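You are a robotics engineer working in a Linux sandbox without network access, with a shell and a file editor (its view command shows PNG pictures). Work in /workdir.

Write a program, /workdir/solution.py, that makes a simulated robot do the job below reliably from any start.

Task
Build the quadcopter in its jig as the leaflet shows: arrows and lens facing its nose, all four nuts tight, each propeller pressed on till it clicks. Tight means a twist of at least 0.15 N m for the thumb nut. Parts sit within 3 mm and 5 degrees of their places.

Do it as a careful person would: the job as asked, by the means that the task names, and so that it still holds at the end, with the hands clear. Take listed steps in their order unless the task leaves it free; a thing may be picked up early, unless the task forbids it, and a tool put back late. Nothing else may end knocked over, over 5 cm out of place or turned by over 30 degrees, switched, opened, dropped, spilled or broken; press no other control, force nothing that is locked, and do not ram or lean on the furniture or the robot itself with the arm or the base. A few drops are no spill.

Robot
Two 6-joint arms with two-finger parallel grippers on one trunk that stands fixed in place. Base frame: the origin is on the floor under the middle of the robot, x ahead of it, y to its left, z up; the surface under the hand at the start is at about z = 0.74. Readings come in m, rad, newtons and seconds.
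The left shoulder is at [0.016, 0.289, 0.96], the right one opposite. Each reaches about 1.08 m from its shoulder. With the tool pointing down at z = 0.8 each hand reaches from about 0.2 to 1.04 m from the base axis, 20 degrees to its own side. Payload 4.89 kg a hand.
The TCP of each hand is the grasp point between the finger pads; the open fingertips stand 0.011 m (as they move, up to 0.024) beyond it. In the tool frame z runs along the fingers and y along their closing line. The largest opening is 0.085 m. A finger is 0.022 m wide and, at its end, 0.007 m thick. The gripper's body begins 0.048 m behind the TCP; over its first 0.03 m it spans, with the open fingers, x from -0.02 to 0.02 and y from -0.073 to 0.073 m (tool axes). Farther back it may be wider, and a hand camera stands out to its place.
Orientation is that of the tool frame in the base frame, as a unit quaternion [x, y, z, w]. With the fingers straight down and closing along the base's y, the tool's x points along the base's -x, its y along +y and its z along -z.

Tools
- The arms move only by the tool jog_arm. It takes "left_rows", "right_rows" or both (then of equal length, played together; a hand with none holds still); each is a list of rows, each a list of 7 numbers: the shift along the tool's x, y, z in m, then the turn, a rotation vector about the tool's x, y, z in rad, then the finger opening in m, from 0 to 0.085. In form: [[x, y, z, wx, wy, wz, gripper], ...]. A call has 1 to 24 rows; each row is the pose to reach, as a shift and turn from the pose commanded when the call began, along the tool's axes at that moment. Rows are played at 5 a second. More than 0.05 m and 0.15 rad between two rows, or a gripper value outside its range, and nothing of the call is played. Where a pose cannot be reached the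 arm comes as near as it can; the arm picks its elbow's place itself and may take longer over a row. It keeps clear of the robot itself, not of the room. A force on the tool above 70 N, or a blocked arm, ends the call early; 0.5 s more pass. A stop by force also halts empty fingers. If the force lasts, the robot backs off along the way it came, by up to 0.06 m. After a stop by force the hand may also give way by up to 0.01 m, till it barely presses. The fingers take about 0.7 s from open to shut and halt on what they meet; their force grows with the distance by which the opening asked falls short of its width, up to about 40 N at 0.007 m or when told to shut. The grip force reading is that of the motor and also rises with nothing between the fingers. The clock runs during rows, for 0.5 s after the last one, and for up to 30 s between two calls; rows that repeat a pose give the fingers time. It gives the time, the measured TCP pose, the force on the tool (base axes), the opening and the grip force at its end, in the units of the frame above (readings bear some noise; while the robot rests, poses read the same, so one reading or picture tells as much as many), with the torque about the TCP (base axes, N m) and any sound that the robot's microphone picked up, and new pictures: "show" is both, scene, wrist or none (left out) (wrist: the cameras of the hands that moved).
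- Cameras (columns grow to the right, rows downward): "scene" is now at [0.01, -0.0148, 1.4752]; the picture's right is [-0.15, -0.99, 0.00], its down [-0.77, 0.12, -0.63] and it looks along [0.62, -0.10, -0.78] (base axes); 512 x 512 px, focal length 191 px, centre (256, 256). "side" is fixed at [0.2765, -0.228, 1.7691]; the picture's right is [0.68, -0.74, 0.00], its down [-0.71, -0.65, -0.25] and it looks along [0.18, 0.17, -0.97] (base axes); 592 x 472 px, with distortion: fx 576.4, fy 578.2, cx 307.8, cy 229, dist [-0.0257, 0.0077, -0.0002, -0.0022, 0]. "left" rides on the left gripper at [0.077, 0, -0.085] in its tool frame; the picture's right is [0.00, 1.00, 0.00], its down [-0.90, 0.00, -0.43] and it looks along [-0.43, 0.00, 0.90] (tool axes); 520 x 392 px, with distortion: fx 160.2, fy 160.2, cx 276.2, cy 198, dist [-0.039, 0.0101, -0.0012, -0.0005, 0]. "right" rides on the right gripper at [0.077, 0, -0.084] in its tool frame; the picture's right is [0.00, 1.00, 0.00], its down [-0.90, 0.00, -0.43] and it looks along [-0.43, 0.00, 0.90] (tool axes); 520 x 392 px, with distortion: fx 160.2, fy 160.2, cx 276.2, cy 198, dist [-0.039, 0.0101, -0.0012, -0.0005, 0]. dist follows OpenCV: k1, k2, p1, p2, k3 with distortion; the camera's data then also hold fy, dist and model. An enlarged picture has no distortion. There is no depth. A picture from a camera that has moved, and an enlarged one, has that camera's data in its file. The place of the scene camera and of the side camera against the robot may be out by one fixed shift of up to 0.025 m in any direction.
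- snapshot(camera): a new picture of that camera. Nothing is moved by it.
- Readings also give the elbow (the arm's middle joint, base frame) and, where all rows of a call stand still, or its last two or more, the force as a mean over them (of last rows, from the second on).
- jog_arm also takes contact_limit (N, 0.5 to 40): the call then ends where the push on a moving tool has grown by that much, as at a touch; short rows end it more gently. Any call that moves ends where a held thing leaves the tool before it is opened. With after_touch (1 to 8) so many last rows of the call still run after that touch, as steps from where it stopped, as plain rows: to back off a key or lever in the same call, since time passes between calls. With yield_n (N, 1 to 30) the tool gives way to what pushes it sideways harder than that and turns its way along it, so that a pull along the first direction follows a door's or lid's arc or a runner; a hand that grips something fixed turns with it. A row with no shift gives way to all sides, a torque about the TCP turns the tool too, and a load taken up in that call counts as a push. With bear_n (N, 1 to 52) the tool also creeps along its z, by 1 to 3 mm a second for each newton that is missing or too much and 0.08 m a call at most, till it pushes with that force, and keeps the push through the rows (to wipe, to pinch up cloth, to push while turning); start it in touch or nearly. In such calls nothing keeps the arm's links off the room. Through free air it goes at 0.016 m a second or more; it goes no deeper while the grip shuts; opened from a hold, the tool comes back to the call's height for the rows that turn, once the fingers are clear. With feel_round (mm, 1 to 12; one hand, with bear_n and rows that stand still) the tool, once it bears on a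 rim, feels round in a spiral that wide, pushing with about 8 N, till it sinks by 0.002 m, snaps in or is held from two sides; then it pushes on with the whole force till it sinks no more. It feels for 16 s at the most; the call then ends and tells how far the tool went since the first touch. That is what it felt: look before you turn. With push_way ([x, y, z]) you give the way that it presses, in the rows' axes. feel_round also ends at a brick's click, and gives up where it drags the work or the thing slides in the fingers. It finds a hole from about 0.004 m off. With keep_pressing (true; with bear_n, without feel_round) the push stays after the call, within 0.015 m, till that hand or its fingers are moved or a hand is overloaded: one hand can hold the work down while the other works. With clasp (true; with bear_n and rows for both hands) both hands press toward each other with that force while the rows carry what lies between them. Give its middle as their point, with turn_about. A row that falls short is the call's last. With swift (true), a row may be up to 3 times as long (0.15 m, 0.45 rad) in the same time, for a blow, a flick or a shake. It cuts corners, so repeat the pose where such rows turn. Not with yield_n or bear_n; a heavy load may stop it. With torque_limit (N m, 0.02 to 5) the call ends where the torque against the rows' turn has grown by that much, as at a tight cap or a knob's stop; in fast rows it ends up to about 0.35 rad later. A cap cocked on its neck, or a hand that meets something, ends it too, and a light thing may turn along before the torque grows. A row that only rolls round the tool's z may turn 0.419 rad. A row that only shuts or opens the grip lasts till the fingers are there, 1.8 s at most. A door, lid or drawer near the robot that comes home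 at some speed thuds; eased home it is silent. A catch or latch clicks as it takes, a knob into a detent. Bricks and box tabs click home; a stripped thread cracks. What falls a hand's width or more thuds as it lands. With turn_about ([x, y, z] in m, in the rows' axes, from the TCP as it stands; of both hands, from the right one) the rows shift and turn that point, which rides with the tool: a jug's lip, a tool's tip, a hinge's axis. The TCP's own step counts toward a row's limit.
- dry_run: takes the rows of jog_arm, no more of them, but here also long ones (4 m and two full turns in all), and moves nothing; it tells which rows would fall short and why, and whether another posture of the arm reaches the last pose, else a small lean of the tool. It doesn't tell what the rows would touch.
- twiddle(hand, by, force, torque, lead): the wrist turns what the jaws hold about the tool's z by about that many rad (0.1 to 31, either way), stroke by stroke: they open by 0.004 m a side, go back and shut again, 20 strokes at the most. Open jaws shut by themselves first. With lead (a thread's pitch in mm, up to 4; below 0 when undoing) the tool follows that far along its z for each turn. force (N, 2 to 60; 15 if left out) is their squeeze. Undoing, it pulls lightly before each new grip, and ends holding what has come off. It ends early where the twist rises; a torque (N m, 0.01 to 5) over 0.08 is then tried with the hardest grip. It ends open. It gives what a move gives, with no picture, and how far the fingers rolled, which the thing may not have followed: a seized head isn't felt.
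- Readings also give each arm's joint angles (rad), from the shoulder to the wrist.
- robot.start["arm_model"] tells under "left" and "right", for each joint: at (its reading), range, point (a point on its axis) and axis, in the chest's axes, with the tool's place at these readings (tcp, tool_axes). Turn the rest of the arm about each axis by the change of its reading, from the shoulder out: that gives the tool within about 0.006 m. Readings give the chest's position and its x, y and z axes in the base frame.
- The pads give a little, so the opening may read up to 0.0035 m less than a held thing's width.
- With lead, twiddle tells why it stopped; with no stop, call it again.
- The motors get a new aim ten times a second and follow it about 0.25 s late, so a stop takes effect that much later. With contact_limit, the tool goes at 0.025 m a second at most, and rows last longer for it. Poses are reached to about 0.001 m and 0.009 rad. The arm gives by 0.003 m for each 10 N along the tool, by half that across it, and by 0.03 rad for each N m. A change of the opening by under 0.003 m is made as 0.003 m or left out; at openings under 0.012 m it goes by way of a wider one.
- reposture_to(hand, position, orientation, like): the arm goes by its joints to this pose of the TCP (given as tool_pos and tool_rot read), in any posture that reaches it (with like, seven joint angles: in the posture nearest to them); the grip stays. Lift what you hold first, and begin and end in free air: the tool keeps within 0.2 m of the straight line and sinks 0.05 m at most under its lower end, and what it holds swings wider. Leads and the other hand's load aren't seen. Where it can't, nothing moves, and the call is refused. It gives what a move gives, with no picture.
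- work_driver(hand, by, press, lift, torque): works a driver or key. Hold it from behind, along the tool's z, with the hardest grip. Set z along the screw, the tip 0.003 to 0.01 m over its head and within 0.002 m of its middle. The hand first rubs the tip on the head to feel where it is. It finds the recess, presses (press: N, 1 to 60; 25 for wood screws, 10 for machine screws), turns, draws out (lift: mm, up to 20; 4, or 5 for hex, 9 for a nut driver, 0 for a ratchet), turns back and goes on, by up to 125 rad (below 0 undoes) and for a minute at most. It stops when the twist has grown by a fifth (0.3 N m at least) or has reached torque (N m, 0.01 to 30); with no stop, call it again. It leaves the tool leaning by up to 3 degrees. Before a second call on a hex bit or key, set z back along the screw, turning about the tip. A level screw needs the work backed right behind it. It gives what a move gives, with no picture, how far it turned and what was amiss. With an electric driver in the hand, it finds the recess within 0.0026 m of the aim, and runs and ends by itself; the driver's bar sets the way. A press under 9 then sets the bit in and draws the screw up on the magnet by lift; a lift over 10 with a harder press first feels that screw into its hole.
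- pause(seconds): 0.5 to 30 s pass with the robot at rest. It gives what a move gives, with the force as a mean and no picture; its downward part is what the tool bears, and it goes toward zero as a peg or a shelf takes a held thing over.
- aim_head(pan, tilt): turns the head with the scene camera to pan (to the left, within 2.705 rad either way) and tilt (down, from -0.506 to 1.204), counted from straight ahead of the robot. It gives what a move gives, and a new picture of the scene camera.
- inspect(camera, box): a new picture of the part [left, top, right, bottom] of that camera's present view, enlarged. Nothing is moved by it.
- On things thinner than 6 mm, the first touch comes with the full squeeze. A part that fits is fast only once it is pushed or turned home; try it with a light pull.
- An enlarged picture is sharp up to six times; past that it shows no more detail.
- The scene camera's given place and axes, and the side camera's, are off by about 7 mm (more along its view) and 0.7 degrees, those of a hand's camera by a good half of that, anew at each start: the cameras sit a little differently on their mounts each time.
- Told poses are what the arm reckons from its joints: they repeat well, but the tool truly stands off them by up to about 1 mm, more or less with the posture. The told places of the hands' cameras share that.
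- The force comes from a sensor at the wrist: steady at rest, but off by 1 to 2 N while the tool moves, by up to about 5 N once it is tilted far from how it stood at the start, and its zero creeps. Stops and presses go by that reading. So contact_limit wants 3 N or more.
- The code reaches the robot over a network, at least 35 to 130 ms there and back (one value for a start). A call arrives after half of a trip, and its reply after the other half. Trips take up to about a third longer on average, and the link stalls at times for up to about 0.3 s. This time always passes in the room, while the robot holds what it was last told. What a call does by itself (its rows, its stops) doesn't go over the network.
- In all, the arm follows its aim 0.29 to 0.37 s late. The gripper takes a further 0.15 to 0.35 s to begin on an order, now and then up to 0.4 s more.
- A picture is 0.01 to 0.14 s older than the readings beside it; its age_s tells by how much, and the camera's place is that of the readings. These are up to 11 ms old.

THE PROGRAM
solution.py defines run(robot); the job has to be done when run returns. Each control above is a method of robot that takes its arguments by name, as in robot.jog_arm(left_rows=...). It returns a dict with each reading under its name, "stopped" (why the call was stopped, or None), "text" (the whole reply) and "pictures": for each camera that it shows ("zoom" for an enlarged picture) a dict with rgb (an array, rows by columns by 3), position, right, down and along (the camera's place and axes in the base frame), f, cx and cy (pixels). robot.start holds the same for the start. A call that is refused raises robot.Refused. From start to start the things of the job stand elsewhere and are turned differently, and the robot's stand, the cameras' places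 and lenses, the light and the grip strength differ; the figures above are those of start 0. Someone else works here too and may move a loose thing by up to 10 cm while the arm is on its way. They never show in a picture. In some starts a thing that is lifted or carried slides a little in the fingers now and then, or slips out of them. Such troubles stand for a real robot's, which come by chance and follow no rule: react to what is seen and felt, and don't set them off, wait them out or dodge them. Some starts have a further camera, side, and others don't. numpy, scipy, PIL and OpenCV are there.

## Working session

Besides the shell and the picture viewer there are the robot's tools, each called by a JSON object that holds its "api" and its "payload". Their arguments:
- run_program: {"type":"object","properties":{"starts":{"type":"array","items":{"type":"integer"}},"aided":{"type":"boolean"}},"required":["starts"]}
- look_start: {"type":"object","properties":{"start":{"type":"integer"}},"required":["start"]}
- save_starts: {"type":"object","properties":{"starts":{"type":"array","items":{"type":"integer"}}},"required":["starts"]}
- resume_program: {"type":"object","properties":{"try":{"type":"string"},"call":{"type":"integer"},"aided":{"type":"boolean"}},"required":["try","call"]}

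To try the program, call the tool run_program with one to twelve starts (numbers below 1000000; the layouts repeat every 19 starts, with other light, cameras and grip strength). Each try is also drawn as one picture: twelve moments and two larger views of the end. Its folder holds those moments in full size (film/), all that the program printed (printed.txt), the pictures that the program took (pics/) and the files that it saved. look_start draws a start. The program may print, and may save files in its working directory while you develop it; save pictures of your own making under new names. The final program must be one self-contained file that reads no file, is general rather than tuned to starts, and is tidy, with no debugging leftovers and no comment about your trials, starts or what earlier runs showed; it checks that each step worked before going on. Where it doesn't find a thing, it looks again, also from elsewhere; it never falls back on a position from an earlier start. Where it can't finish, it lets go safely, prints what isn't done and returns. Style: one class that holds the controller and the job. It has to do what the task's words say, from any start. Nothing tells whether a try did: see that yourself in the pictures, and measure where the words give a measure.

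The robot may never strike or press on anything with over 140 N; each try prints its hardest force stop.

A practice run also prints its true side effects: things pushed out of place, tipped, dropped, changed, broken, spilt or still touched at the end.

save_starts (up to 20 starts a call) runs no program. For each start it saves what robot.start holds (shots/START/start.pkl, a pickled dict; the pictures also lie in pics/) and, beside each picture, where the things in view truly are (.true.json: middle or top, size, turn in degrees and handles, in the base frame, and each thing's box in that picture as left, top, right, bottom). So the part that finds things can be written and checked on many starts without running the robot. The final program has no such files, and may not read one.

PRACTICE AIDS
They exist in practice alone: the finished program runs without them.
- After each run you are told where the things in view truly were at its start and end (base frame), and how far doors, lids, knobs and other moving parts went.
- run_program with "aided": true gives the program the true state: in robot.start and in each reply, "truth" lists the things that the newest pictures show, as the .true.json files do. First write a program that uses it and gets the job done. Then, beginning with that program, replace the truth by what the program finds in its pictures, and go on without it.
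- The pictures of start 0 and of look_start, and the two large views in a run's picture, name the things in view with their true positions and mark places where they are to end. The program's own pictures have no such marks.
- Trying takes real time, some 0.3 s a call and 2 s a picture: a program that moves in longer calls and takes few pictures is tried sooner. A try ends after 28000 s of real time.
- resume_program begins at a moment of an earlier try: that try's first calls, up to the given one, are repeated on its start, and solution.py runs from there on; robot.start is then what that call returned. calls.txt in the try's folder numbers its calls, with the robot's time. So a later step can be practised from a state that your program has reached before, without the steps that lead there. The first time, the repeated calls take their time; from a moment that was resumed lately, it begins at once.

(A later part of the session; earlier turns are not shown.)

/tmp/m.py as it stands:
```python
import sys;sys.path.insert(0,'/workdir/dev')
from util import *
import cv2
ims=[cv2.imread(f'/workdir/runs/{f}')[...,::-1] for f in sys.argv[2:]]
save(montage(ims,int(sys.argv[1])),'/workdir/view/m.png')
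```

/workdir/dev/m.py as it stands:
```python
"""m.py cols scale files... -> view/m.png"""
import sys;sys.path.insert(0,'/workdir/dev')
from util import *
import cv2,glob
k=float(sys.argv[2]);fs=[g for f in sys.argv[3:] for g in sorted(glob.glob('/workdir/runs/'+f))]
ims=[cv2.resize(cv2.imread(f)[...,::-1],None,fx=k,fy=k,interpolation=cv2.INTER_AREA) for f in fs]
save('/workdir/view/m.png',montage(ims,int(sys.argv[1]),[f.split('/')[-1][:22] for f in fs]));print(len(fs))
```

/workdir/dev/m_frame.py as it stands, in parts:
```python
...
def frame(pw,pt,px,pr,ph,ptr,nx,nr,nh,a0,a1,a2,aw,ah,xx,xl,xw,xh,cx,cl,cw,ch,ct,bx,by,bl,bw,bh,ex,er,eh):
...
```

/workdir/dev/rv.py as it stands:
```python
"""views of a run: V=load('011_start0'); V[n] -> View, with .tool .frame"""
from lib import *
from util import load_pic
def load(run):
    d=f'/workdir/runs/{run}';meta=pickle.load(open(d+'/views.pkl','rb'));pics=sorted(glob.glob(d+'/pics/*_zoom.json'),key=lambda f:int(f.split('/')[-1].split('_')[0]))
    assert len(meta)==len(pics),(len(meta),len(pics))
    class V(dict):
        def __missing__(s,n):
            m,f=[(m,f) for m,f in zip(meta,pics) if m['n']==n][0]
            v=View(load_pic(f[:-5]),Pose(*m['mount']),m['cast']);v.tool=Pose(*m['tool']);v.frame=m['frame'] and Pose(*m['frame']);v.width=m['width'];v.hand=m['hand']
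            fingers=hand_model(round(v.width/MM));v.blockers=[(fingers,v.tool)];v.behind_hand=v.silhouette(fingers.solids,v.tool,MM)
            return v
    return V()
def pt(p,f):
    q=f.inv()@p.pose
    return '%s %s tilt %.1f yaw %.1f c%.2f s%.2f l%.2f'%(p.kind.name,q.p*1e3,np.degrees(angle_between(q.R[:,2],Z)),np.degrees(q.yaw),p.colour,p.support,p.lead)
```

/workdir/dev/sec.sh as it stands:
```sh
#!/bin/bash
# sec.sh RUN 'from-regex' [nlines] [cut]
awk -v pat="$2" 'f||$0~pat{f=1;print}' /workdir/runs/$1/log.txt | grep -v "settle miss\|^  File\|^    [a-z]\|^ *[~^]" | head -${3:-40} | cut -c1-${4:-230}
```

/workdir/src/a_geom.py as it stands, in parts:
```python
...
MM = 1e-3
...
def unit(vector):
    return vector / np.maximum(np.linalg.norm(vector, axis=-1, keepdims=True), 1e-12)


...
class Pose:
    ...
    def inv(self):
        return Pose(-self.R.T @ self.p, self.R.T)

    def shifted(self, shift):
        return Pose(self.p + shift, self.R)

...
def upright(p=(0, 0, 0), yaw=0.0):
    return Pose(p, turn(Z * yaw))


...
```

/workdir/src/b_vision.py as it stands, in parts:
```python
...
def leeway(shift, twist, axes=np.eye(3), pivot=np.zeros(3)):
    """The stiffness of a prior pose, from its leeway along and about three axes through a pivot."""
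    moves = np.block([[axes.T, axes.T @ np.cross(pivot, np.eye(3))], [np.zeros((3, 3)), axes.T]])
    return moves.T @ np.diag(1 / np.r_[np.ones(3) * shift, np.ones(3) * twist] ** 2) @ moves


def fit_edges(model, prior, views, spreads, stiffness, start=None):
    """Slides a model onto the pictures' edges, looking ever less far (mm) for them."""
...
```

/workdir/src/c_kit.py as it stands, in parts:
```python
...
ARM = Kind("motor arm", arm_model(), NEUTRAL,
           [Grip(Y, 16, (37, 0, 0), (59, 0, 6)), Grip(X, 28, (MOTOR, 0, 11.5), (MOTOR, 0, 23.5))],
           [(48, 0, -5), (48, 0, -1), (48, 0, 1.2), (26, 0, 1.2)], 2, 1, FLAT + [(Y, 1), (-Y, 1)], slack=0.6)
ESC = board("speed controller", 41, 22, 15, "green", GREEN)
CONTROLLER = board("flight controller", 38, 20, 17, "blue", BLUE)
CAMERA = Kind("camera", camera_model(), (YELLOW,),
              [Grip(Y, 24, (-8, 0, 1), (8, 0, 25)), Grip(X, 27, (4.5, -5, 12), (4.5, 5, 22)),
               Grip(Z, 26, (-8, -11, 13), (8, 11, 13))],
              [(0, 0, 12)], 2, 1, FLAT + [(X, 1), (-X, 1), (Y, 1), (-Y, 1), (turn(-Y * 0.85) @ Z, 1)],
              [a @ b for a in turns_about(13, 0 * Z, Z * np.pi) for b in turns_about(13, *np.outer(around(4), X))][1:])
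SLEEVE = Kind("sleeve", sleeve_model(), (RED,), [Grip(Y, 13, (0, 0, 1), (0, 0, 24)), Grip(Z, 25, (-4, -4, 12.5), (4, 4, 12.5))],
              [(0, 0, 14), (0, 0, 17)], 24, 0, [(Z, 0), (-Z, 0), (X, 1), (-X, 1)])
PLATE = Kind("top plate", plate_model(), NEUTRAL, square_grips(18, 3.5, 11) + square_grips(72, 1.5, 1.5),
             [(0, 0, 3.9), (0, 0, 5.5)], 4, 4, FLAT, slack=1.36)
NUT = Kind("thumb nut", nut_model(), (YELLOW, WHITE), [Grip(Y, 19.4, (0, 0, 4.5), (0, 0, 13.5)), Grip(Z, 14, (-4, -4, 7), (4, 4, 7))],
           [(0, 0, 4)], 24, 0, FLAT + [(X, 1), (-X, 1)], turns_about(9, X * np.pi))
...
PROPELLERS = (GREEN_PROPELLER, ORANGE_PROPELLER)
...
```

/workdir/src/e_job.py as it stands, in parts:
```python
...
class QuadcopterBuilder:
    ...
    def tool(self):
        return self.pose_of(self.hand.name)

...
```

```bash
cd /workdir && dev/sec.sh 014_start91 '== front left sleeve' 110 200 | grep -v "plan cost\|reloc\|identify" | cut -c1-210 | head -90
```

```text
 436.6 c280  == front left sleeve
 436.6 c280    chose right sleeve [177.5 -71.5 -27.9] tilt 0.1 yaw 0.3 c0.87 s0.48 l0.40
 452.7 c295    gripped d [-0.5  0.4  0. ] [-0.   1.2 -0.1] own c0.98 s0.55 F[-0.2 -0.2  0.4] w12.7 g24
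 457.0 c298    inhand d [ 0.1 -0.2 -0.5] [0.  0.6 0. ] own c0.97 s0.55 
 462.4 c301     # jog_arm {'contact_limit': 7} stopped in row 11 (right hand): touch tip z 43.7 F[-0.9 -0.3  0. ] w12.0 g23
 462.4 c301    lowered to 27.3 (rest 6.0) F[-0.9 -0.3  0. ] w12.0 g23
 483.0 c302     # jog_arm {'bear_n': 9, 'feel_round': 2} the right tool went since the first touch: [-0.0001, -0.0005, -0.0004] tip z 19.6 F[4.1 2.3 7.3] w12.0 g24
 483.0 c302    lowered to 3.2 (rest 6.0) F[4.1 2.3 7.3] w12.0 g24
 486.7 c305    examine OK sleeve [26.5 27.0 6.0] tilt 0.1 yaw 12.6 c0.48 s0.45 l0.61 d [-0.5 -0.  -0. ]
 486.7 c305  == front right sleeve
 486.7 c305    chose left sleeve [-40.1 168.0 -13.5] tilt 0.0 yaw 0.3 c0.89 s0.47 l0.46
 509.0 c321    gripped d [-1.  -0.2  0. ] [-0.  -0.4  0.6] own c0.99 s0.65 F[-0.5 -0.4  0.9] w12.7 g24
 513.5 c324    inhand d [0.1 0.5 0.2] [ 0.   0.3 -0.1] own c0.97 s0.68 
 518.2 c327     # jog_arm {'contact_limit': 7} stopped in row 8 (left hand): touch tip z 55.5 F[-0.5  0.3  1.5] w12.7 g24
 518.2 c327    lowered to 41.4 (rest 6.0) F[-0.5  0.3  1.5] w12.7 g24
 523.0 c328     # jog_arm {'bear_n': 9, 'feel_round': 2} the left tool went since the first touch: [0.0005, -0.0001, -0.011]|stopped in row 2 (left hand): it sank and bears again, or is held from two 
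 524.2 c329     # jog_arm {'contact_limit': 7} stopped in row 3 (left hand): touch tip z 43.4 F[-0.8  0.6  0.7] w12.0 g23
 524.2 c329    lowered to 29.3 (rest 6.0) F[-0.8  0.6  0.7] w12.0 g23
 526.0 c331    inhand d [-0.8 -0.5 -0.7] [ 0.  -2.4  0.1] own c0.95 s0.68 
 531.7 c335     # jog_arm {'contact_limit': 7} stopped in row 8 (left hand): touch tip z 52.4 F[-0.1  0.9 -0.2] w12.0 g23
 531.7 c335    lowered to 39.0 (rest 6.0) F[-0.1  0.9 -0.2] w12.0 g23
 540.4 c336     # jog_arm {'bear_n': 9, 'feel_round': 3} the left tool went since the first touch: [-0.0039, -0.0009, 0.0003]|stopped in row 2 (left hand): it sank and bears again, or is held from two
 541.3 c337    lowered to 3.9 (rest 6.0) F[-3.5  0.7  5.2] w12.0 g23
 544.8 c340    examine DOUBT sleeve [22.7 -27.8 6.0] tilt 0.0 yaw -0.0 c0.51 s0.56 l1.76 d [-4.3 -0.8 -0. ]
 544.8 c340  == front right sleeve
 544.8 c340    chose left sleeve [22.7 -27.8 6.0] tilt 0.0 yaw -0.0 c0.51 s0.56 l1.76
 562.1 c355    gripped d [0.2 0.4 0. ] [ 0.  -0.1  0.1] own c0.85 s0.50 F[-0.4 -0.2  0.9] w12.7 g24
 565.3 c358    inhand d [ 0.  -0.3  1.1] [0.1 0.3 0.3] own c1.00 s0.61 
 570.9 c362     # jog_arm {'contact_limit': 7} stopped in row 8 (left hand): touch tip z 59.0 F[-0.8 -0.1  0.6] w12.7 g24
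 570.9 c362    lowered to 41.4 (rest 6.0) F[-0.8 -0.1  0.6] w12.7 g24
 577.0 c363     # jog_arm {'bear_n': 9, 'feel_round': 2} the left tool went since the first touch: [-0.0026, 0.0003, -0.0368]|stopped in row 2 (left hand): it sank and bears again, or is held from two
 578.0 c364    lowered to 4.1 (rest 6.0) F[-0.6  0.   5.5] w12.7 g24
 581.7 c367    examine DOUBT sleeve [23.8 -26.4 6.0] tilt 0.0 yaw 1.3 c0.62 s0.54 l0.40 d [-3.2  0.6  0. ]
 581.7 c367  == front right sleeve
 581.7 c367    chose right sleeve [23.8 -26.4 6.0] tilt 0.0 yaw 1.3 c0.62 s0.54 l0.40
 605.3 c384    gripped d [0.1 0.3 0. ] [ 0.   0.2 -0.2] own c0.82 s0.48 F[-0.1 -0.2  1.6] w12.7 g24
 609.2 c387    inhand d [-0.2 -0.  -0.3] [ 0.1 -0.4 -0.1] own c1.01 s0.62 
 612.7 c389     # jog_arm {'contact_limit': 7} stopped in row 7 (right hand): touch tip z 59.4 F[0.1 0.2 2.1] w12.7 g24
 612.7 c389    lowered to 42.4 (rest 6.0) F[0.1 0.2 2.1] w12.7 g24
 619.4 c390     # jog_arm {'bear_n': 9, 'feel_round': 2} the right tool went since the first touch: [-0.0026, -0.0006, -0.0372]|stopped in row 2 (right hand): it sank and bears again, or is held from 
 620.3 c391    lowered to 5.1 (rest 6.0) F[-0.3 -0.6  4.2] w12.7 g24
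 624.0 c394    examine DOUBT sleeve [24.5 -27.5 6.0] tilt 0.1 yaw -14.9 c0.82 s0.45 l0.36 d [-2.5 -0.5 -0. ]
 624.0 c394  == front right sleeve
 624.0 c394    chose right sleeve [24.5 -27.5 6.0] tilt 0.1 yaw -14.9 c0.82 s0.45 l0.36
 629.8 c401    examine OK sleeve [24.9 -27.2 5.2] tilt 0.1 yaw 0.3 c0.82 s0.57 l0.41 d [-2.1 -0.2 -0.8]
 629.8 c401  == rear right sleeve
 629.8 c401    chose left sleeve [153.9 142.5 -14.0] tilt 0.1 yaw 0.3 c0.86 s0.61 l0.42
 653.6 c418    gripped d [-0.6 -0.5 -0. ] [ 0. -0.  0.] own c0.97 s0.69 F[0.  0.1 0.6] w12.7 g23
 658.3 c421    inhand d [-0.   0.3 -0.1] [0.1 0.1 0.3] own c1.00 s0.72 
 663.7 c425     # jog_arm {'contact_limit': 7} stopped in row 7 (left hand): touch tip z 54.9 F[-0.5  0.2  0.3] w12.7 g23
 663.7 c425    lowered to 41.3 (rest 6.0) F[-0.5  0.2  0.3] w12.7 g23
 683.5 c426     # jog_arm {'bear_n': 9, 'feel_round': 2} the left tool went since the first touch: [0.0002, -0.0002, -0.0026] tip z 17.1 F[-2.3  0.  11.7] w12.7 g23
 683.5 c426    lowered to 3.5 (rest 6.0) F[-2.3  0.  11.7] w12.7 g23
 687.6 c429    examine OK sleeve [-27.3 -27.1 6.0] tilt 0.0 yaw 13.3 c0.79 s0.59 l1.82 d [-0.3 -0.1  0. ]
 687.6 c429  == rear left sleeve
 687.6 c429    chose left sleeve [181.8 308.1 -21.1] tilt 90.0 yaw -83.9 c0.95 s0.46 l1.57
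 714.0 c448    gripped d [-0.1 -0.   0.3] [-0.   1.5  0.4] own c0.74 s0.65 F[ 0.5 -0.2  0.7] w12.0 g20
 725.8 c452     # jog_arm {'contact_limit': 4} stopped in row 10 (left hand): touch tip z -8.8 F[0.2 0.8 2. ] w12.0 g19
 729.1 c454    set down sleeve [107.3 137.4 -7.7] tilt 89.9 yaw 141.6 c0.94 s0.63 l1.71
 729.1 c454  == rear left sleeve
 729.1 c454    chose left sleeve [107.3 137.4 -7.7] tilt 89.9 yaw 141.6 c0.94 s0.63 l1.71
 757.6 c472    gripped d [-0.  -1.   0.2] [-0.   0.7  1.8] own c0.91 s0.68 F[ 0.3 -0.4  0.9] w12.0 g20
 768.6 c476     # jog_arm {'contact_limit': 4} stopped in row 10 (left hand): touch tip z -5.5 F[ 0.7 -0.3  1.5] w12.0 g19
 771.9 c478    set down sleeve [100.0 260.1 -4.7] tilt 89.7 yaw -151.1 c0.97 s0.60 l1.71
 771.9 c478  == rear left sleeve
 771.9 c478    chose left sleeve [100.0 260.1 -4.7] tilt 89.7 yaw -151.1 c0.97 s0.60 l1.71
 805.8 c497    gripped d [ 0.  -0.2 -0. ] [-0.  -0.4 -0.1] own c0.99 s0.82 F[-0.9 -0.4  1.4] w24.7 g31
 816.3 c501     # jog_arm {'contact_limit': 4} stopped in row 10 (left hand): touch tip z -12.2 F[-0.5  0.4  1.8] w24.7 g30
 819.6 c503    set down sleeve [65.2 142.9 -7.4] tilt 89.9 yaw -51.3 c0.97 s0.57 l1.69
```

```bash
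cd /workdir && for r in runs/014_start* runs/013_start*; do awk '/== .*propeller/{p=1} p&&/touch tip/&&/limit.: 7/{t="T"} p&&/feel_round/{printf "FEEL "} p&&/lowered/{for(i=1;i<=NF;i++) if($i=="to") printf "%s%s ", t, $(i+1); t=""} p&&/examine/{printf "| "} END{print ""}' $r/log.txt; done 2>/dev/null | grep . ; echo; grep -h "bear_n': [123]5" runs/014_start*/log.txt | grep snap | sed 's/.*bear_n.: \([0-9]*\).*/\1/' | sort | uniq -c; grep -h "examine.*propeller" runs/014_start*/log.txt | sed 's/.*propeller//' | cut -c1-60 | awk '{print}' | head -12
```

```text
28.2 | 28.1 | 27.8 | 28.3 | 
27.6 | 27.9 | 27.7 | 27.7 | 
28.1 | 29.0 | T30.3 | T30.7 | 
27.7 | 28.2 | 28.0 | 28.4 | 
28.1 | T30.7 | 27.8 | 27.8 | 
28.0 | 28.0 | 28.4 | T31.9 | 
T30.6 | T30.7 | 27.7 | T33.4 FEEL 27.2 | | 
27.4 | T31.0 | 28.7 | 28.2 | 
27.2 | 29.0 | T30.7 | T29.4 | 
29.8 | 31.8 | 27.6 | T31.9 | 

     38 25
      2 35
 [90.8 93.3 25.6] tilt 0.0 yaw 45.2 c0.98 s0.43 l1.13 d [ 0.
 [93.0 -90.7 25.6] tilt 0.0 yaw 135.0 c0.99 s0.39 l0.35 d [0
 [-90.2 -91.6 25.6] tilt 0.0 yaw 45.0 c0.98 s0.37 l1.19 d [0
 [-91.4 91.7 25.6] tilt 0.0 yaw 135.0 c0.98 s0.36 l0.39 d [ 
 [91.6 92.3 25.6] tilt 0.1 yaw 44.8 c0.98 s0.53 l1.20 d [ 0.
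 [92.9 -92.4 25.6] tilt 0.1 yaw -44.8 c0.99 s0.53 l0.50 d [ 
 [-89.9 -92.7 25.6] tilt 0.1 yaw 44.7 c0.98 s0.48 l1.57 d [0
 [-91.9 90.5 25.6] tilt 0.1 yaw -45.1 c0.98 s0.49 l0.46 d [0
 [91.7 91.9 25.6] tilt 0.0 yaw 45.0 c0.98 s0.44 l0.34 d [ 0.
 [92.9 -91.0 25.6] tilt 0.0 yaw -44.5 c0.99 s0.42 l0.38 d [0
 [-90.9 -90.8 25.6] tilt 0.0 yaw -135.2 c0.98 s0.42 l0.94 d 
 [-89.8 93.9 25.6] tilt 0.0 yaw 135.6 c0.99 s0.42 l0.41 d [0
```

```bash
cd /workdir && for r in runs/014_start*; do echo "$r $(grep TRACK $r/log.txt | tail -1 | sed 's/.*frame//; s/hole [-0-9.]* //g; s/ s0\.[0-9]*//g')"; done; grep "TRACK" runs/014_start76/log.txt | sed 's/hole [-0-9.]* //g; s/ s0\.[0-9]*//g' | cut -c20-170
```

```text
runs/014_start69  [0.3 0.0 0.0]  -0.1 1.0 (motor 1.6) 1.0 (motor 1.5) 0.5 (motor 0.6) 0.1 (motor 0.1)
runs/014_start76  [0.4 -0.0 0.0]  -0.1 0.5 (motor 0.4) 0.6 (motor 0.9) 1.0 (motor 1.4) 0.6 (motor 0.9)
runs/014_start78  [0.6 0.5 0.0]  -0.1 -0.1 (motor -0.1) 0.7 (motor 1.4) -0.4 (motor -1.0) -1.8 (motor -2.9)
runs/014_start81 
runs/014_start82  [0.4 0.1 -0.0]  -0.1 0.6 (motor 0.9) 1.1 (motor 1.8) 1.0 (motor 1.4) 0.5 (motor 0.5)
runs/014_start85  [0.5 0.2 0.0]  -0.2 0.5 (motor 0.5) 1.4 (motor 2.3) 0.5 (motor 0.8) 0.6 (motor 0.6)
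runs/014_start86  [0.3 0.2 0.0]  -0.1 0.8 (motor 1.0) 0.8 (motor 1.4) 0.9 (motor 1.3) 1.3 (motor 1.7)
runs/014_start89  [0.3 0.2 0.0]  -0.1 0.6 (motor 0.7) 0.5 (motor 0.8) 0.7 (motor 1.0) 1.6 (motor 1.9)
runs/014_start90  [-0.3 -0.1 0.0]  -0.0 0.3 (motor 0.2) -0.3 (motor -0.4) -0.5 (motor -0.8) -0.1 (motor 0.1)
runs/014_start91  [-0.0 0.3 0.0]  -0.3 1.8 (motor 2.7) -1.4 (motor -2.0) -0.7 (motor -1.4) 1.1 (motor 1.3)
runs/014_start92  [0.3 -0.3 0.0]  0.0 0.9 (motor 1.0) 0.9 (motor 1.5) 0.5 (motor 1.3) 0.7 (motor 1.2)
runs/014_start93  [0.4 0.1 0.0]  0.1 1.3 (motor 1.7) 0.6 (motor 1.4) 0.9 (motor 1.3) 1.7 (motor 2.2)
K l rear left arm          frame [0.1 0.0 0.0]  0.1 0.5 (motor 0.6) -0.3 (motor 0.1) 0.3 (motor 0.2) 0.3 (motor 0.7)
K r speed controller       frame [-0.1 0.2 0.0]  0.1 0.5 (motor 0.9) -0.1 (motor 0.4) 0.2 (motor -0.1) 0.2 (motor 0.4)
K r flight controller      frame [-0.2 -0.0 -0.0]  -0.0 0.5 (motor 0.9) -0.1 (motor 0.2) 0.1 (motor -0.2) 0.3 (motor 0.6)
K r camera                 frame [-0.1 -0.1 0.0]  0.2 0.6 (motor 1.1) 0.0 (motor 0.1) 0.5 (motor 1.0) 0.3 (motor 0.8)
K l rear left sleeve       frame [-0.4 0.2 0.0]  -0.2 0.7 (motor 1.4) 0.2 (motor 0.2) 0.9 (motor 1.0) 0.5 (motor 0.8)
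K r top plate              frame [-0.3 0.1 0.0]  -0.2 0.7 (motor 1.4) 0.1 (motor 0.1) 1.0 (motor 1.0) 0.5 (motor 0.9)
K r front left nut         frame [-0.4 0.1 -0.0]  -0.0 0.6 (motor 1.2) 0.0 (motor -0.3) 1.3 (motor 1.0) 0.3 (motor 0.5)
K r front right nut        frame [0.0 -0.1 -0.0]  -0.2 0.5 (motor 0.6) 0.4 (motor 0.3) 0.9 (motor 0.9) 0.7 (motor 1.0)
K r rear right nut         frame [-0.4 0.2 0.0]  -0.2 0.5 (motor 1.0) 0.1 (motor -0.3) 0.5 (motor -0.2) 0.7 (motor 1.1)
K r rear left nut          frame [0.0 -0.3 0.0]  -0.0 0.5 (motor 0.6) 0.4 (motor 0.3) 1.0 (motor 1.3) 1.0 (motor 1.8)
K r front left propeller   frame [0.1 -0.5 0.0]  -0.1 0.4 (motor 0.2) 0.4 (motor 0.2) 1.0 (motor 1.4) 1.0 (motor 1.8)
K r front right propeller  frame [0.0 -0.2 -0.0]  -0.0 0.6 (motor 0.7) 0.5 (motor 0.5) 1.1 (motor 1.6) 1.1 (motor 2.0)
K r rear right propeller   frame [0.3 -0.1 0.0]  0.0 0.5 (motor 0.7) 0.6 (motor 0.9) 1.1 (motor 1.6) 1.1 (motor 1.7)
K r rear left propeller    frame [0.4 -0.0 0.0]  -0.1 0.5 (motor 0.4) 0.6 (motor 0.9) 1.0 (motor 1.4) 0.6 (motor 0.9)
```

```bash
cd /workdir && cat dev/slide.py dev/inh.py | cut -c1-200; grep -h "inhand" runs/014_start*/log.txt runs/012_start*/log.txt | sed 's/.*d \[//' | awk '{z=$3; gsub(/\]/,"",z); if (z>1.4||z<-1.4) print}' | cut -c1-90 | head -40
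```

```text
import re,glob,sys,collections,numpy as np
D=collections.defaultdict(list)
for f in [g for r in sys.argv[1:] for g in sorted(glob.glob(f'/workdir/runs/{r}*/log.txt'))]:
    kind=None;d=None
    for l in open(f):
        if ' == ' in l: kind=l.split()[-1];d=None
        if ' inhand d' in l:
            a=re.findall(r'\[([^\]]*)\]',l);d=[float(x) for x in (a[0]+' '+a[1]).split()];n=l.split()[1]
        if 'lowered to' in l and d:
            h,r=map(float,re.findall(r'lowered to (\S+) \(rest (\S+)\)',l)[0]);D[kind].append((d[2],h-r,d[0],d[1],d[4],d[5],f.split('start')[1].split('/')[0],n));d=None
for k,v in D.items():
    a=np.array([x[:6] for x in v]);ok=np.abs(a[:,1])<2.2
    print(k,len(a),'dz mean %.2f sd %.2f | low mean %.2f sd %.2f | slope %.2f | dx sd %.2f dy sd %.2f pitch sd %.2f spin sd %.2f'%(a[ok,0].mean(),a[ok,0].std(),a[ok,1].mean(),a[ok,1].std(),np.polyfit(
    print('    odd',[(x[6],x[7],x[0],round(x[1],1)) for x in v if abs(x[0])>1.2 or abs(x[1])>1.5])
import re,sys,glob,numpy as np
np.set_printoptions(precision=1,suppress=True)
for f in sorted(glob.glob(f'/workdir/runs/{sys.argv[1]}_start*/log.txt')):
    L=open(f).read().split('\n');seat=''
    for i,l in enumerate(L):
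        if '== ' in l: seat=l.split('== ')[1]
        m=re.search(r'c(\d+) +(inhand|gripped) d \[(.*?)\] \[(.*?)\] own c(\S+) s(\S+)',l)
        if m:
            d=np.array(m[3].split(),float);r=np.array(m[4].split(),float)
            if np.abs(d).max()>1.3 or np.abs(r).max()>2.5 or float(m[5])<.55:
                nxt=[re.sub(r' F\[.*','',x.split('lowered to ')[1]) for x in L[i+1:i+9] if 'lowered to' in x][:2]
                print(f.split('/')[-2][9:],m[1],seat[-18:],m[2],d,r,m[5],m[6],*nxt)
-0.1 -0.2 -2. ] [ 0.   0.7 -0. ] own c0.88 s0.50 
-0.   0.4 -0.5] [ 0.1  0.  -0. ] own c0.95 s0.53 
 0.1 -0.3 -0.4] [ 0.   0.3 -0.1] own c0.97 s0.54 
-0.2 -0.  -0.1] [-0.   0.1  0. ] own c0.95 s0.54 
-0.  -0.1 -0.2] [-0.   0.6  0.2] own c0.85 s0.80 
 0.1  0.2 -0.1] [ 0.  -0.   0.3] own c0.91 s0.76 
-0.   0.5 -0.4] [-0.  -0.5  0.1] own c0.80 s0.32 
-0.  -0.5 -0.5] [-0.   0.2 -0.2] own c0.94 s0.43 
-0.1 -0.5 -0.2] [-0.   0.3  0.3] own c0.75 s0.32 
-0.5  0.2  1.6] [ 0.  -1.1 -0.1] own c1.14 s0.65 
 0.  -0.2 -0.1] [ 0.   0.4 -0. ] own c0.95 s0.84 
 0.2  0.  -0.1] [0.  0.2 0.1] own c0.87 s0.85 
 0.   0.6 -0.5] [-0.   0.1  0.1] own c0.99 s0.49 
-0.   0.7 -0.9] [ 0.  -0.2 -0.2] own c0.88 s0.47 
-0.   0.3 -0.4] [ 0.  -0.1 -0.1] own c0.99 s0.46 
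-0.3 -0.6 -0.3] [ 0.  -0.3  0.2] own c0.81 s0.63 
-0.2  0.3 -0.1] [-0.  -0.5  0. ] own c1.03 s0.64 
 0.3 -0.1 -0.7] [ 0.  0. -0.] own c0.97 s0.61 
 0.1 -0.2 -0.2] [0.  0.5 0.3] own c0.87 s0.84 
-0.   0.3 -0.9] [-0.   0.1 -0.2] own c0.89 s0.80 
-0.1 -0.1 -0.3] [-0.  -0.7 -0.1] own c0.88 s0.40 
-0.1  0.3 -0.8] [0.  0.4 0.1] own c0.90 s0.48 
-0.   0.1 -0.1] [ 0. -0.  0.] own c0.88 s0.45 
-0.7 -0.7  1.8] [-0.  -1.2  0. ] own c1.04 s0.59 
 0.1  0.1 -0.4] [ 0.1  0.5 -0.2] own c0.94 s0.63 
-0.1  0.1 -0.1] [-0.  -0.3 -0. ] own c0.99 s0.64 
 0.   0.1 -0.1] [-0. -0.  0.] own c0.97 s0.62 
 0.   0.1 -0.7] [-0.   0.5 -0. ] own c0.88 s0.83 
 0.1 -0.  -0.1] [-0.   0.3  0.6] own c0.90 s0.83 
 0.2  0.2 -0.2] [-0.   0.4 -0.3] own c0.92 s0.80 
-0.  -0.1 -0.7] [ 0.  -0.2  0. ] own c0.98 s0.40 
-0.1  0.6 -0.8] [ 0.   0.5 -0. ] own c0.89 s0.47 
-0.   0.4 -0.5] [0.  0.2 0.1] own c0.90 s0.46 
-0.1  0.3 -0.2] [ 0.  -0.4 -0.1] own c0.85 s0.73 
 0.  -0.9  3.8] [-0.1  0.9  0.2] own c1.10 s0.60 
-0.5 -0.1  2. ] [-0.1 -0.8  0.2] own c1.08 s0.62 
 0.3 -0.2 -0.7] [-0.1  0.8 -0.2] own c1.04 s0.62 
-0.1 -0.3 -0.3] [ 0.  -0.2  0.2] own c1.00 s0.67 
 0.   0.1 -0.5] [ 0.   0.5 -0.2] own c0.87 s0.79 
 0.1 -0.2 -0.2] [ 0.   0.5 -0.3] own c0.90 s0.83 
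```

```bash
cd /workdir && cat > dev/slide2.py <<'E'
import re,glob,sys,collections,numpy as np
D=collections.defaultdict(list)
for f in [g for r in sys.argv[1:] for g in sorted(glob.glob(f'/workdir/runs/{r}*/log.txt'))]:
    kind=None;d=None;T=False
    for l in open(f):
        if ' == ' in l: kind=l.split()[-1];d=None
        if ' inhand d' in l:
            a=re.findall(r'\[([^\]]*)\]',l);d=[float(x) for x in (a[0]+' '+a[1]).split()];n=l.split()[1];T=False
        if "limit': 7" in l: T=True
        if 'has shifted' in l and d: D[kind].append((d[2],99,f.split('start')[1].split('/')[0],n,True));d=None
        if 'lowered to' in l and d:
            h,r=map(float,re.findall(r'lowered to (\S+) \(rest (\S+)\)',l)[0]);D[kind].append((d[2],h-r+d[2],f.split('start')[1].split('/')[0],n,T));d=None
for k,v in D.items():
    a=np.array([x[:2] for x in v]);ok=np.abs(a[:,1])<2.5;m=np.median(a[ok,1])
    print(k,len(a),'touch %d'%sum(x[4] for x in v),'dz med %.2f | r0 med %.2f sd %.2f'%(np.median(a[:,0]),m,a[ok,1].std()))
    print('    odd',[(x[2],x[3],x[0],round(x[1],1)) for x in v if abs(x[0])>1.2 or abs(x[1]-m)>1.8])
E
python dev/slide2.py 012 014
```

```text
arm 76 touch 34 dz med 0.00 | r0 med -0.30 sd 0.44
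    odd [('46', 'c191', 0.0, 40.9), ('69', 'c119', -2.0, -1.0), ('78', 'c208', 0.3, 40.9), ('86', 'c230', 1.5, 0.9), ('89', 'c111', -2.7, -2.9)]
controller 38 touch 13 dz med 0.00 | r0 med -0.35 sd 0.39
    odd [('85', 'c274', -1.7, -0.4)]
camera 24 touch 15 dz med 0.70 | r0 med -1.05 sd 0.34
    odd [('46', 'c306', 0.8, 6.3), ('58', 'c330', 0.6, 7.0), ('60', 'c318', 0.9, 6.8), ('60', 'c326', 0.4, 5.7), ('61', 'c310', 0.8, 6.9), ('69', 'c290', 1.3, -1.0), ('76', 'c290', 1.6, 99), ('76', 'c322', 0.4, 6.3), ('82', 'c293', 1.8, 99), ('82', 'c324', 0.3, 6.3), ('85', 'c331', 3.8, 99), ('85', 'c363', 2.0, 99), ('89', 'c275', 0.6, 6.2), ('90', 'c280', 0.4, 6.0), ('91', 'c272', 0.2, 6.5)]
sleeve 73 touch 24 dz med 0.00 | r0 med -1.50 sd 0.65
    odd [('46', 'c416', -0.5, 34.2), ('76', 'c399', 0.1, 32.7), ('91', 'c298', -0.5, 20.8), ('91', 'c324', 0.2, 35.6), ('91', 'c331', -0.7, 32.3), ('91', 'c358', 1.1, 36.5), ('91', 'c387', -0.3, 36.1), ('91', 'c421', -0.1, 35.2), ('91', 'c620', 0.5, 1.4)]
plate 17 touch 6 dz med 0.00 | r0 med -0.30 sd 0.64
    odd [('91', 'c663', -0.6, 2.0)]
nut 66 touch 46 dz med -0.10 | r0 med -0.20 sd 0.67
    odd [('82', 'c518', -0.7, 1.9), ('93', 'c613', 0.3, 2.3)]
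propeller 67 touch 25 dz med -0.10 | r0 med -0.40 sd 1.43
    odd [('45', 'c720', -0.1, 1.8), ('46', 'c628', -0.3, -3.1), ('46', 'c732', -0.2, -2.8), ('49', 'c620', 0.4, -2.3), ('49', 'c656', 0.6, 2.2), ('49', 'c726', -0.4, 2.0), ('58', 'c694', 0.1, -2.4), ('58', 'c771', -0.6, -3.4), ('58', 'c805', -0.2, -3.0), ('58', 'c841', 1.0, 1.7), ('60', 'c734', -0.5, -3.7), ('61', 'c744', -1.3, -0.8), ('69', 'c745', -0.4, -3.2), ('69', 'c804', -1.4, -3.7), ('76', 'c592', 0.0, -3.0), ('76', 'c627', -0.5, -3.2), ('76', 'c662', -0.9, -3.8), ('76', 'c697', -0.4, -3.3), ('82', 'c657', 0.2, -2.7), ('82', 'c733', 0.2, -2.4), ('82', 'c769', -0.7, -2.9), ('85', 'c685', 0.2, -2.3), ('85', 'c761', -0.2, -3.0), ('85', 'c799', -0.1, -2.9), ('86', 'c606', 0.2, -2.4), ('86', 'c645', 0.2, -2.4), ('86', 'c682', -0.4, -2.6), ('89', 'c617', -0.6, -3.5), ('89', 'c655', -1.6, 99), ('89', 'c686', -1.1, 1.7), ('91', 'c808', -0.3, -3.5), ('91', 'c925', -0.1, -2.5), ('92', 'c649', 0.7, -2.7), ('92', 'c763', -1.8, 99), ('92', 'c793', -1.8, 99), ('93', 'c723', -0.4, -3.4)]
```

```bash
cd /workdir && cat > dev/t_slide.py <<'E'
import re,sys
from rv import *
KINDS={k.name:k for k in (ARM,ESC,CONTROLLER,CAMERA,SLEEVE,PLATE,NUT,*PROPELLERS)}
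def cases(run):
    L=open(f'/workdir/runs/{run}/log.txt').read().split('\n');last=None;g=None
    for l in L:
        m=re.search(r'reloc \d (.*?) \[(.*?)\] tilt (\S+) yaw (\S+)',l)
        if m: last=(KINDS[m[1]],np.array(m[2].split(),float)*MM,float(m[3]),np.radians(float(m[4])));g=None
        m=re.search(r'c(\d+) +gripped',l)
        if m and last[2]<1: g=int(m[1])
        m=re.search(r'c(\d+) +inhand',l)
        if m and g: yield last,g,int(m[1]);g=None
def axes_of(tool):
    across=tool.R[:,1];down=unit(across*across[2]-Z);return np.stack([np.cross(across,down),across,down],1),down,across
def fit(model,start,view,room,play,pivot,axes): return fit_edges(model,start,[view],(1.5,1,.6,.4,.3),leeway(room,[.002,play,.02],axes,pivot-start.p))
for run in sys.argv[1:]:
    V=load(run)
    for (kind,p,_,yaw),g,n in cases(run):
        a,b=V[g],V[n];model=kind.model;pose=a.frame@upright(p,yaw)
        ax,down,_=axes_of(a.tool);loc=a.tool.inv()(pose(model.centre*(kind is not ARM)+X*.048*(kind is ARM)));pose=pose.shifted(-a.tool.R[:,1]*loc[1])
        pose,_=fit(model,pose,a,[1.5*MM,MM,.05*MM],.01,a.tool(Z*.018),ax)
        exp=b.tool@a.tool.inv()@pose;ax,down,across=axes_of(b.tool);piv=b.tool(Z*.018);out=[]
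        for fake in (0,2.5):
            e=exp.shifted(-down*fake*MM)
            s0=fit(model,e,b,[.15*MM,.4*MM,.2*MM],.015,piv,ax)[1]
            r=[fit(model,e.shifted(down*d*MM),b,[.15*MM,.4*MM,.5*MM],.015,piv+down*d*MM,ax) for d in (2,3.5,5)]
            q,s=max(r,key=lambda x:x[1]);out+=[s0,s-s0,(q.p-e.p)@down*1e3]
        print(run[9:],n,kind.name.split()[-1],' '.join('%.2f'%x for x in out),flush=True)
E
cd dev && (python t_slide.py 014_start69 014_start76 014_start82 014_start85 014_start86 > /tmp/sl1.txt 2>&1 & python t_slide.py 014_start89 014_start91 014_start92 014_start93 014_start78 > /tmp/sl2.txt 2>&1; wait); cat /tmp/sl1.txt /tmp/sl2.txt | python -c "
import sys,numpy as np,collections
D=collections.defaultdict(list)
for l in sys.stdin:
    w=l.split()
    try: D[w[2]].append((w[0],w[1],*map(float,w[3:])))
    except: print(l[:200])
np.set_printoptions(precision=2,suppress=True)
for k,v in D.items():
    a=np.array([x[2:] for x in v]);print(k,len(a),'gain if none',np.percentile(a[:,1],[0,50,90,100]),'gain if 2.5',np.percentile(a[:,4],[0,10,50,100]),'dz',np.percentile(a[:,5],[0,50,100]))
    print('    ',[(x[0],x[1],x[3],x[4]) for x in v if x[3]>0.0])
"
```

```text
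arm 40 gain if none [-0.05 -0.02  0.01  0.05] gain if 2.5 [0.03 0.07 0.12 0.18] dz [0.78 2.41 3.82]
     [('69', '119', 0.03, -0.76), ('69', '167', 0.03, 1.39), ('69', '192', 0.05, 1.34), ('92', '243', 0.01, 1.86), ('93', '144', 0.04, -0.69)]
controller 14 gain if none [-0.05  0.    0.    0.01] gain if 2.5 [-0.06  0.03  0.07  0.13] dz [1.88 2.61 3.27]
     [('78', '239', 0.01, 0.01)]
camera 14 gain if none [0.   0.03 0.14 0.2 ] gain if 2.5 [0.   0.02 0.1  0.24] dz [1.84 3.46 5.48]
     [('69', '290', 0.06, 1.75), ('76', '290', 0.13, 1.84), ('76', '322', 0.02, 0.74), ('82', '293', 0.15, 2.26), ('82', '324', 0.02, 0.58), ('85', '331', 0.07, 3.64), ('85', '363', 0.2, 2.51), ('86', '344', 0.03, 1.28), ('89', '275', 0.03, 1.25), ('91', '272', 0.02, 0.59), ('93', '314', 0.03, 1.13), ('78', '304', 0.01, 1.11)]
sleeve 42 gain if none [-0.12  0.    0.01  0.08] gain if 2.5 [0.02 0.04 0.09 0.18] dz [1.87 2.63 3.91]
     [('69', '418', 0.01, 0.46), ('76', '424', 0.01, 0.83), ('89', '350', 0.01, 0.36), ('91', '358', 0.02, 1.88), ('91', '421', 0.02, 0.53), ('92', '422', 0.01, 0.64), ('93', '435', 0.08, 1.1), ('78', '373', 0.01, 0.94)]
plate 10 gain if none [-0.01 -0.    0.01  0.02] gain if 2.5 [0.07 0.1  0.15 0.24] dz [1.77 2.4  2.95]
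     [('69', '454', 0.01, 0.17), ('76', '452', 0.02, 0.41)]
nut 40 gain if none [-0.02  0.    0.01  0.02] gain if 2.5 [-0.03  0.01  0.04  0.11] dz [1.74 2.49 3.08]
     [('69', '527', 0.01, 0.28), ('82', '490', 0.01, 0.41), ('85', '653', 0.01, 0.64), ('86', '497', 0.01, 0.3), ('89', '484', 0.02, 0.12), ('91', '720', 0.01, 0.09), ('78', '548', 0.01, 0.67)]
propeller 43 gain if none [-0.08 -0.03  0.01  0.01] gain if 2.5 [-0.03 -0.01  0.05  0.1 ] dz [1.75 2.12 4.98]
     [('82', '695', 0.01, 1.73), ('85', '724', 0.01, 1.69), ('92', '763', 0.01, 4.93), ('92', '793', 0.01, 3.46), ('78', '635', 0.01, 1.58)]
```

```bash
cd /workdir && ls runs/014_start82/*camera* runs/014_start85/*camera* | tr '\n' ' '; python dev/m.py 4 0.75 '014_start82/s029*_[gh]*camera*' '014_start85/s036*_[gh]*camera*' '014_start76/s028*_[gh]*camera*' '014_start76/s0290_[gh]*camera*' '014_start90/s02*_[gh]*camera*'; grep -h -A7 "gripped" runs/014_start{76,82,85,89,90,91}/log.txt | grep -h "feel_round" | grep -v "0.03[0-9]*\]" | cut -c20-150
```

```text
runs/014_start82/s0272_loc_camera.jpg runs/014_start82/s0278_loc_camera.jpg runs/014_start82/s0282_loc_camera.jpg runs/014_start82/s0290_grip_camera.jpg runs/014_start82/s0293_held_camera.jpg runs/014_start82/s0306_loc_camera.jpg runs/014_start82/s0311_loc_camera.jpg runs/014_start82/s0314_loc_camera.jpg runs/014_start82/s0321_grip_camera.jpg runs/014_start82/s0324_held_camera.jpg runs/014_start82/s0331_seat_camera.jpg runs/014_start85/s0286_loc_camera.jpg runs/014_start85/s0291_loc_camera.jpg runs/014_start85/s0294_loc_camera.jpg runs/014_start85/s0302_grip_camera.jpg runs/014_start85/s0311_loc_camera.jpg runs/014_start85/s0317_loc_camera.jpg runs/014_start85/s0321_loc_camera.jpg runs/014_start85/s0328_grip_camera.jpg runs/014_start85/s0331_held_camera.jpg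 runs/014_start85/s0344_loc_camera.jpg runs/014_start85/s0349_loc_camera.jpg runs/014_start85/s0352_loc_camera.jpg runs/014_start85/s0360_grip_camera.jpg runs/014_start85/s0363_held_camera.jpg runs/014_start85/s0376_loc_camera.jpg runs/014_start85/s0381_loc_camera.jpg runs/014_start85/s0384_loc_camera.jpg runs/014_start85/s0392_grip_camera.jpg runs/014_start85/s0395_held_camera.jpg runs/014_start85/s0402_seat_camera.jpg 8
og_arm {'bear_n': 9, 'feel_round': 2} the right tool went since the first touch: [0.0013, -0.0001, -0.0025] tip z 8.4 F[-0.8 -2.7  
og_arm {'bear_n': 9, 'feel_round': 2} the left tool went since the first touch: [0.0, -0.0006, -0.001]|stopped in row 2 (left hand)
og_arm {'bear_n': 9, 'feel_round': 2} the right tool went since the first touch: [0.0018, -0.0009, -0.0082]|stopped in row 2 (right
og_arm {'bear_n': 9, 'feel_round': 2} the right tool went since the first touch: [-0.0009, -0.0011, 0.0004]|stopped in row 2 (right
og_arm {'bear_n': 9, 'feel_round': 2} the right tool went since the first touch: [0.0011, 0.0004, -0.0019] tip z 9.1 F[1.7 1.7 7.3]
og_arm {'bear_n': 9, 'feel_round': 2} the right tool went since the first touch: [0.0004, -0.0017, -0.0056] tip z 27.8 F[1.3 2.  6.
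og_arm {'bear_n': 9, 'feel_round': 2} the right tool went since the first touch: [0.002, -0.0005, -0.0083]|stopped in row 2 (right 
og_arm {'bear_n': 9, 'feel_round': 2} the right tool went since the first touch: [0.0003, -0.0002, -0.0013] tip z 9.2 F[4.7 3.6 8.4
og_arm {'bear_n': 9, 'feel_round': 2} the right tool went since the first touch: [-0.0001, -0.0005, -0.0004] tip z 19.6 F[4.1 2.3 7
og_arm {'bear_n': 9, 'feel_round': 2} the left tool went since the first touch: [0.0005, -0.0001, -0.011]|stopped in row 2 (left ha
og_arm {'bear_n': 9, 'feel_round': 2} the left tool went since the first touch: [0.0002, -0.0002, -0.0026] tip z 17.1 F[-2.3  0.  1
og_arm {'bear_n': 9, 'feel_round': 2} the right tool went since the first touch: [0.0002, 0.0019, -0.0021]|stopped in row 2 (right 
```

View /workdir/view/m.png

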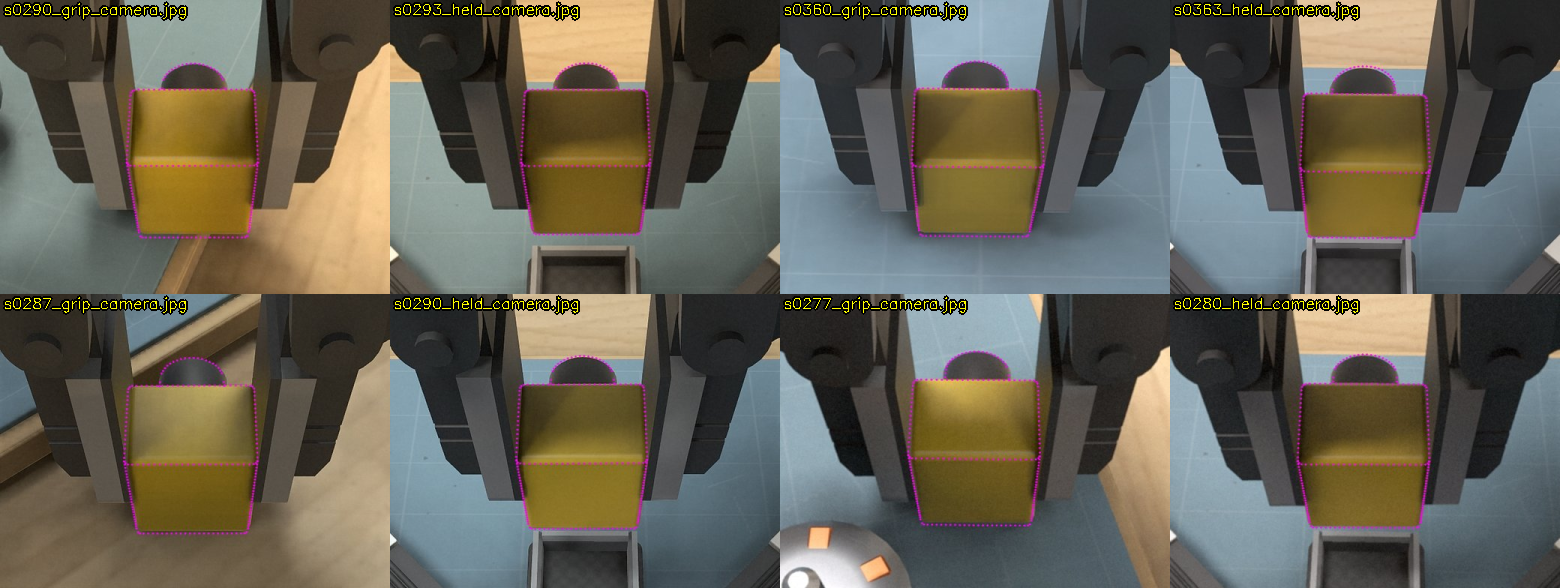

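```bash
cd /workdir && for r in runs/012_start* runs/014_start*; do awk -v r=${r##*start} '/ == /{p=($0~/camera/)} p&&/gripped d/{g=$0; sub(/.*gripped d/,"",g); sub(/own.*/,"",g)} p&&/inhand/{h=$0; sub(/.*inhand d/,"",h); sub(/own.*/,"",h); f=""} p&&/settle miss/{m=$0; sub(/.*miss/,"",m)} p&&/since the first/{f=$0; sub(/.*touch: /,"",f); sub(/\].*/,"]",f)} p&&/examine/{e=$0; sub(/.*camera/,"",e); sub(/c[01].*/,"",e); print r, "G" g, "H" h, "M" m, "F" f, "E" e}' $r/log.txt; done | sed 's/  */ /g' | cut -c1-210
```

```text
45 G [-0.1 0.2 0. ] [ 0. -0.3 0.4] H [-0.1 0.2 -0.6] [ 0.1 0.1 -0. ] M [0.5 0.1 0. ] F E [55.2 -0.3 -0.0] tilt 0.1 yaw 0.4 
46 G [-0.6 0.4 0. ] [ 0. -0.7 0.7] H [-0.4 -0.9 0.8] [-0. -0.7 -0.4] M [-0.5 0.4 -0.6] F[0.0015, -0.0006, -0.008] E [55.5 -0.6 -0.0] tilt 0.1 yaw -0.0 
49 G [0.2 0.7 0. ] [-0. 0.1 -0.2] H [-0.3 -0.6 0.1] [ 0. -0.1 -0.6] M [-0.1 -0.3 -0. ] F E [56.4 0.5 0.0] tilt 0.0 yaw -1.0 
50 G [ 0. -0.5 -0. ] [-0.1 -0.3 -0.4] H [-0.6 -0. 0.8] [-0.1 -1.3 0.1] M [-0.3 0. 0.2] F E [54.4 -0.1 -0.0] tilt 0.0 yaw -0.2 
58 G [ 0.1 0.4 -0. ] [ 0. -0.5 0.2] H [ 0.4 -0.5 -0.5] [-0.1 1.1 0.3] M [-0.4 0.5 -0.2] F E [54.8 -0.4 -0.0] tilt 0.1 yaw 0.0 
60 G [-0.5 -0.8 0. ] [-0.1 -0. -0.1] H [-0.2 -0.1 0.4] [-0. -0.1 -0.2] M [-0.3 -0.3 0.1] F[0.002, -0.0017, -0.0082] E [55.3 -0.9 -0.0] tilt 0.0 yaw 0.0 
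61 G [-0.4 0.6 0. ] [ 0.1 -0.5 0.5] H [-0.6 -0.3 0.8] [ 0.1 -1.2 -0.3] M [-0.3 0.2 -0.1] F[0.0009, -0.0002, -0.0079] E [55.1 -0.7 -0.0] tilt 0.1 yaw -0.1 
69 G [-0.3 0.9 0. ] [ 0. -0.3 0.4] H [-0.5 -0.5 1.3] [ 0. -1.2 -0.3] M [-0.5 -0.4 -0.1] F E [54.8 -0.2 -0.0] tilt 0.0 yaw -0.3 
76 G [-0.2 0.5 -0. ] [ 0. -0.5 -0.6] H [-0.7 -0.5 0.4] [-0.1 -1. 0.5] M [-0.4 -0.2 -0.3] F[0.0013, -0.0001, -0.0025] E [55.1 0.2 -0.0] tilt 0.0 yaw 0.1 
78 G [-0.3 -0.4 0. ] [-0. -0.4 0.6] H [-0.2 0.5 1. ] [-0. -0.7 -0.4] M [-0.5 -0.5 0. ] F E [56.8 0.1 0.0] tilt 0.0 yaw -0.0 
78 G [-0.3 -0.4 0. ] [-0. -0.4 0.6] H [-0.2 0.5 1. ] [-0. -0.7 -0.4] M [-0.5 -0.5 0. ] F E [56.0 -0.1 -1.2] tilt 0.0 yaw -0.1 
82 G [-0.2 -0.4 0. ] [-0. -0.4 -0.4] H [-0.6 0. 0.3] [-0. -1.2 0.2] M [-0.5 0.1 0.4] F[0.0018, -0.0009, -0.0082] E [55.3 -0.4 -0.0] tilt 0.1 yaw 0.0 
85 G [ 0.2 -0.8 0. ] [-0.1 -0.3 -0.1] H [ 0.3 -0.2 -0.7] [-0.1 0.8 -0.2] M [-0.1 -0.5 0.5] F E [55.1 0.3 -0.0] tilt 0.0 yaw -0.5 
86 G [ 0.2 -0.6 0. ] [ 0. -0.2 0.5] H [-0.7 0.3 0.9] [-0.1 -1.3 -0.2] M [-0.5 -0. 0.5] F E [54.5 0.2 -0.0] tilt 0.0 yaw -0.1 
89 G [-0.2 0.1 -0. ] [ 0. -0.1 0.6] H [-0.6 0.3 0.6] [ 0. -1.1 -0.3] M [ 0.1 -0.3 -0.1] F[0.0011, 0.0004, -0.0019] E [55.2 0.1 -0.0] tilt 0.0 yaw 0.8 
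90 G [-0.5 0.1 -0. ] [-0. -0. 1.7] H [-0.7 -1. 0.4] [-0.1 -1.5 -0.4] M [-0.4 -0.3 0.5] F[0.002, -0.0005, -0.0083] E [55.2 -0.4 -0.0] tilt 0.0 yaw 0.1 
91 G [0.1 0.6 0. ] [ 0.1 -0.2 0.5] H [-0.5 -0.1 0.2] [ 0.1 -0.8 -0.1] M [-0.2 0.1 -0.1] F[0.0003, -0.0002, -0.0013] E [54.8 0.2 -0.0] tilt 0.1 yaw 1.3 
92 G [ 0.1 -0.2 0. ] [-0.1 -0.6 0.1] H [ 0.1 0.5 -0.2] [-0. 0.4 -0.6] M [0.4 0.4 0.2] F E [55.1 0.4 -0.0] tilt 0.0 yaw -0.6 
93 G [-0.3 0.4 -0. ] [ 0.1 -0.5 0. ] H [-0.7 -0.3 0.8] [ 0. -1.4 -0.1] M [-0.3 -0.2 -0.1] F E [54.6 0.3 -0.0] tilt 0.1 yaw 0.1 
```

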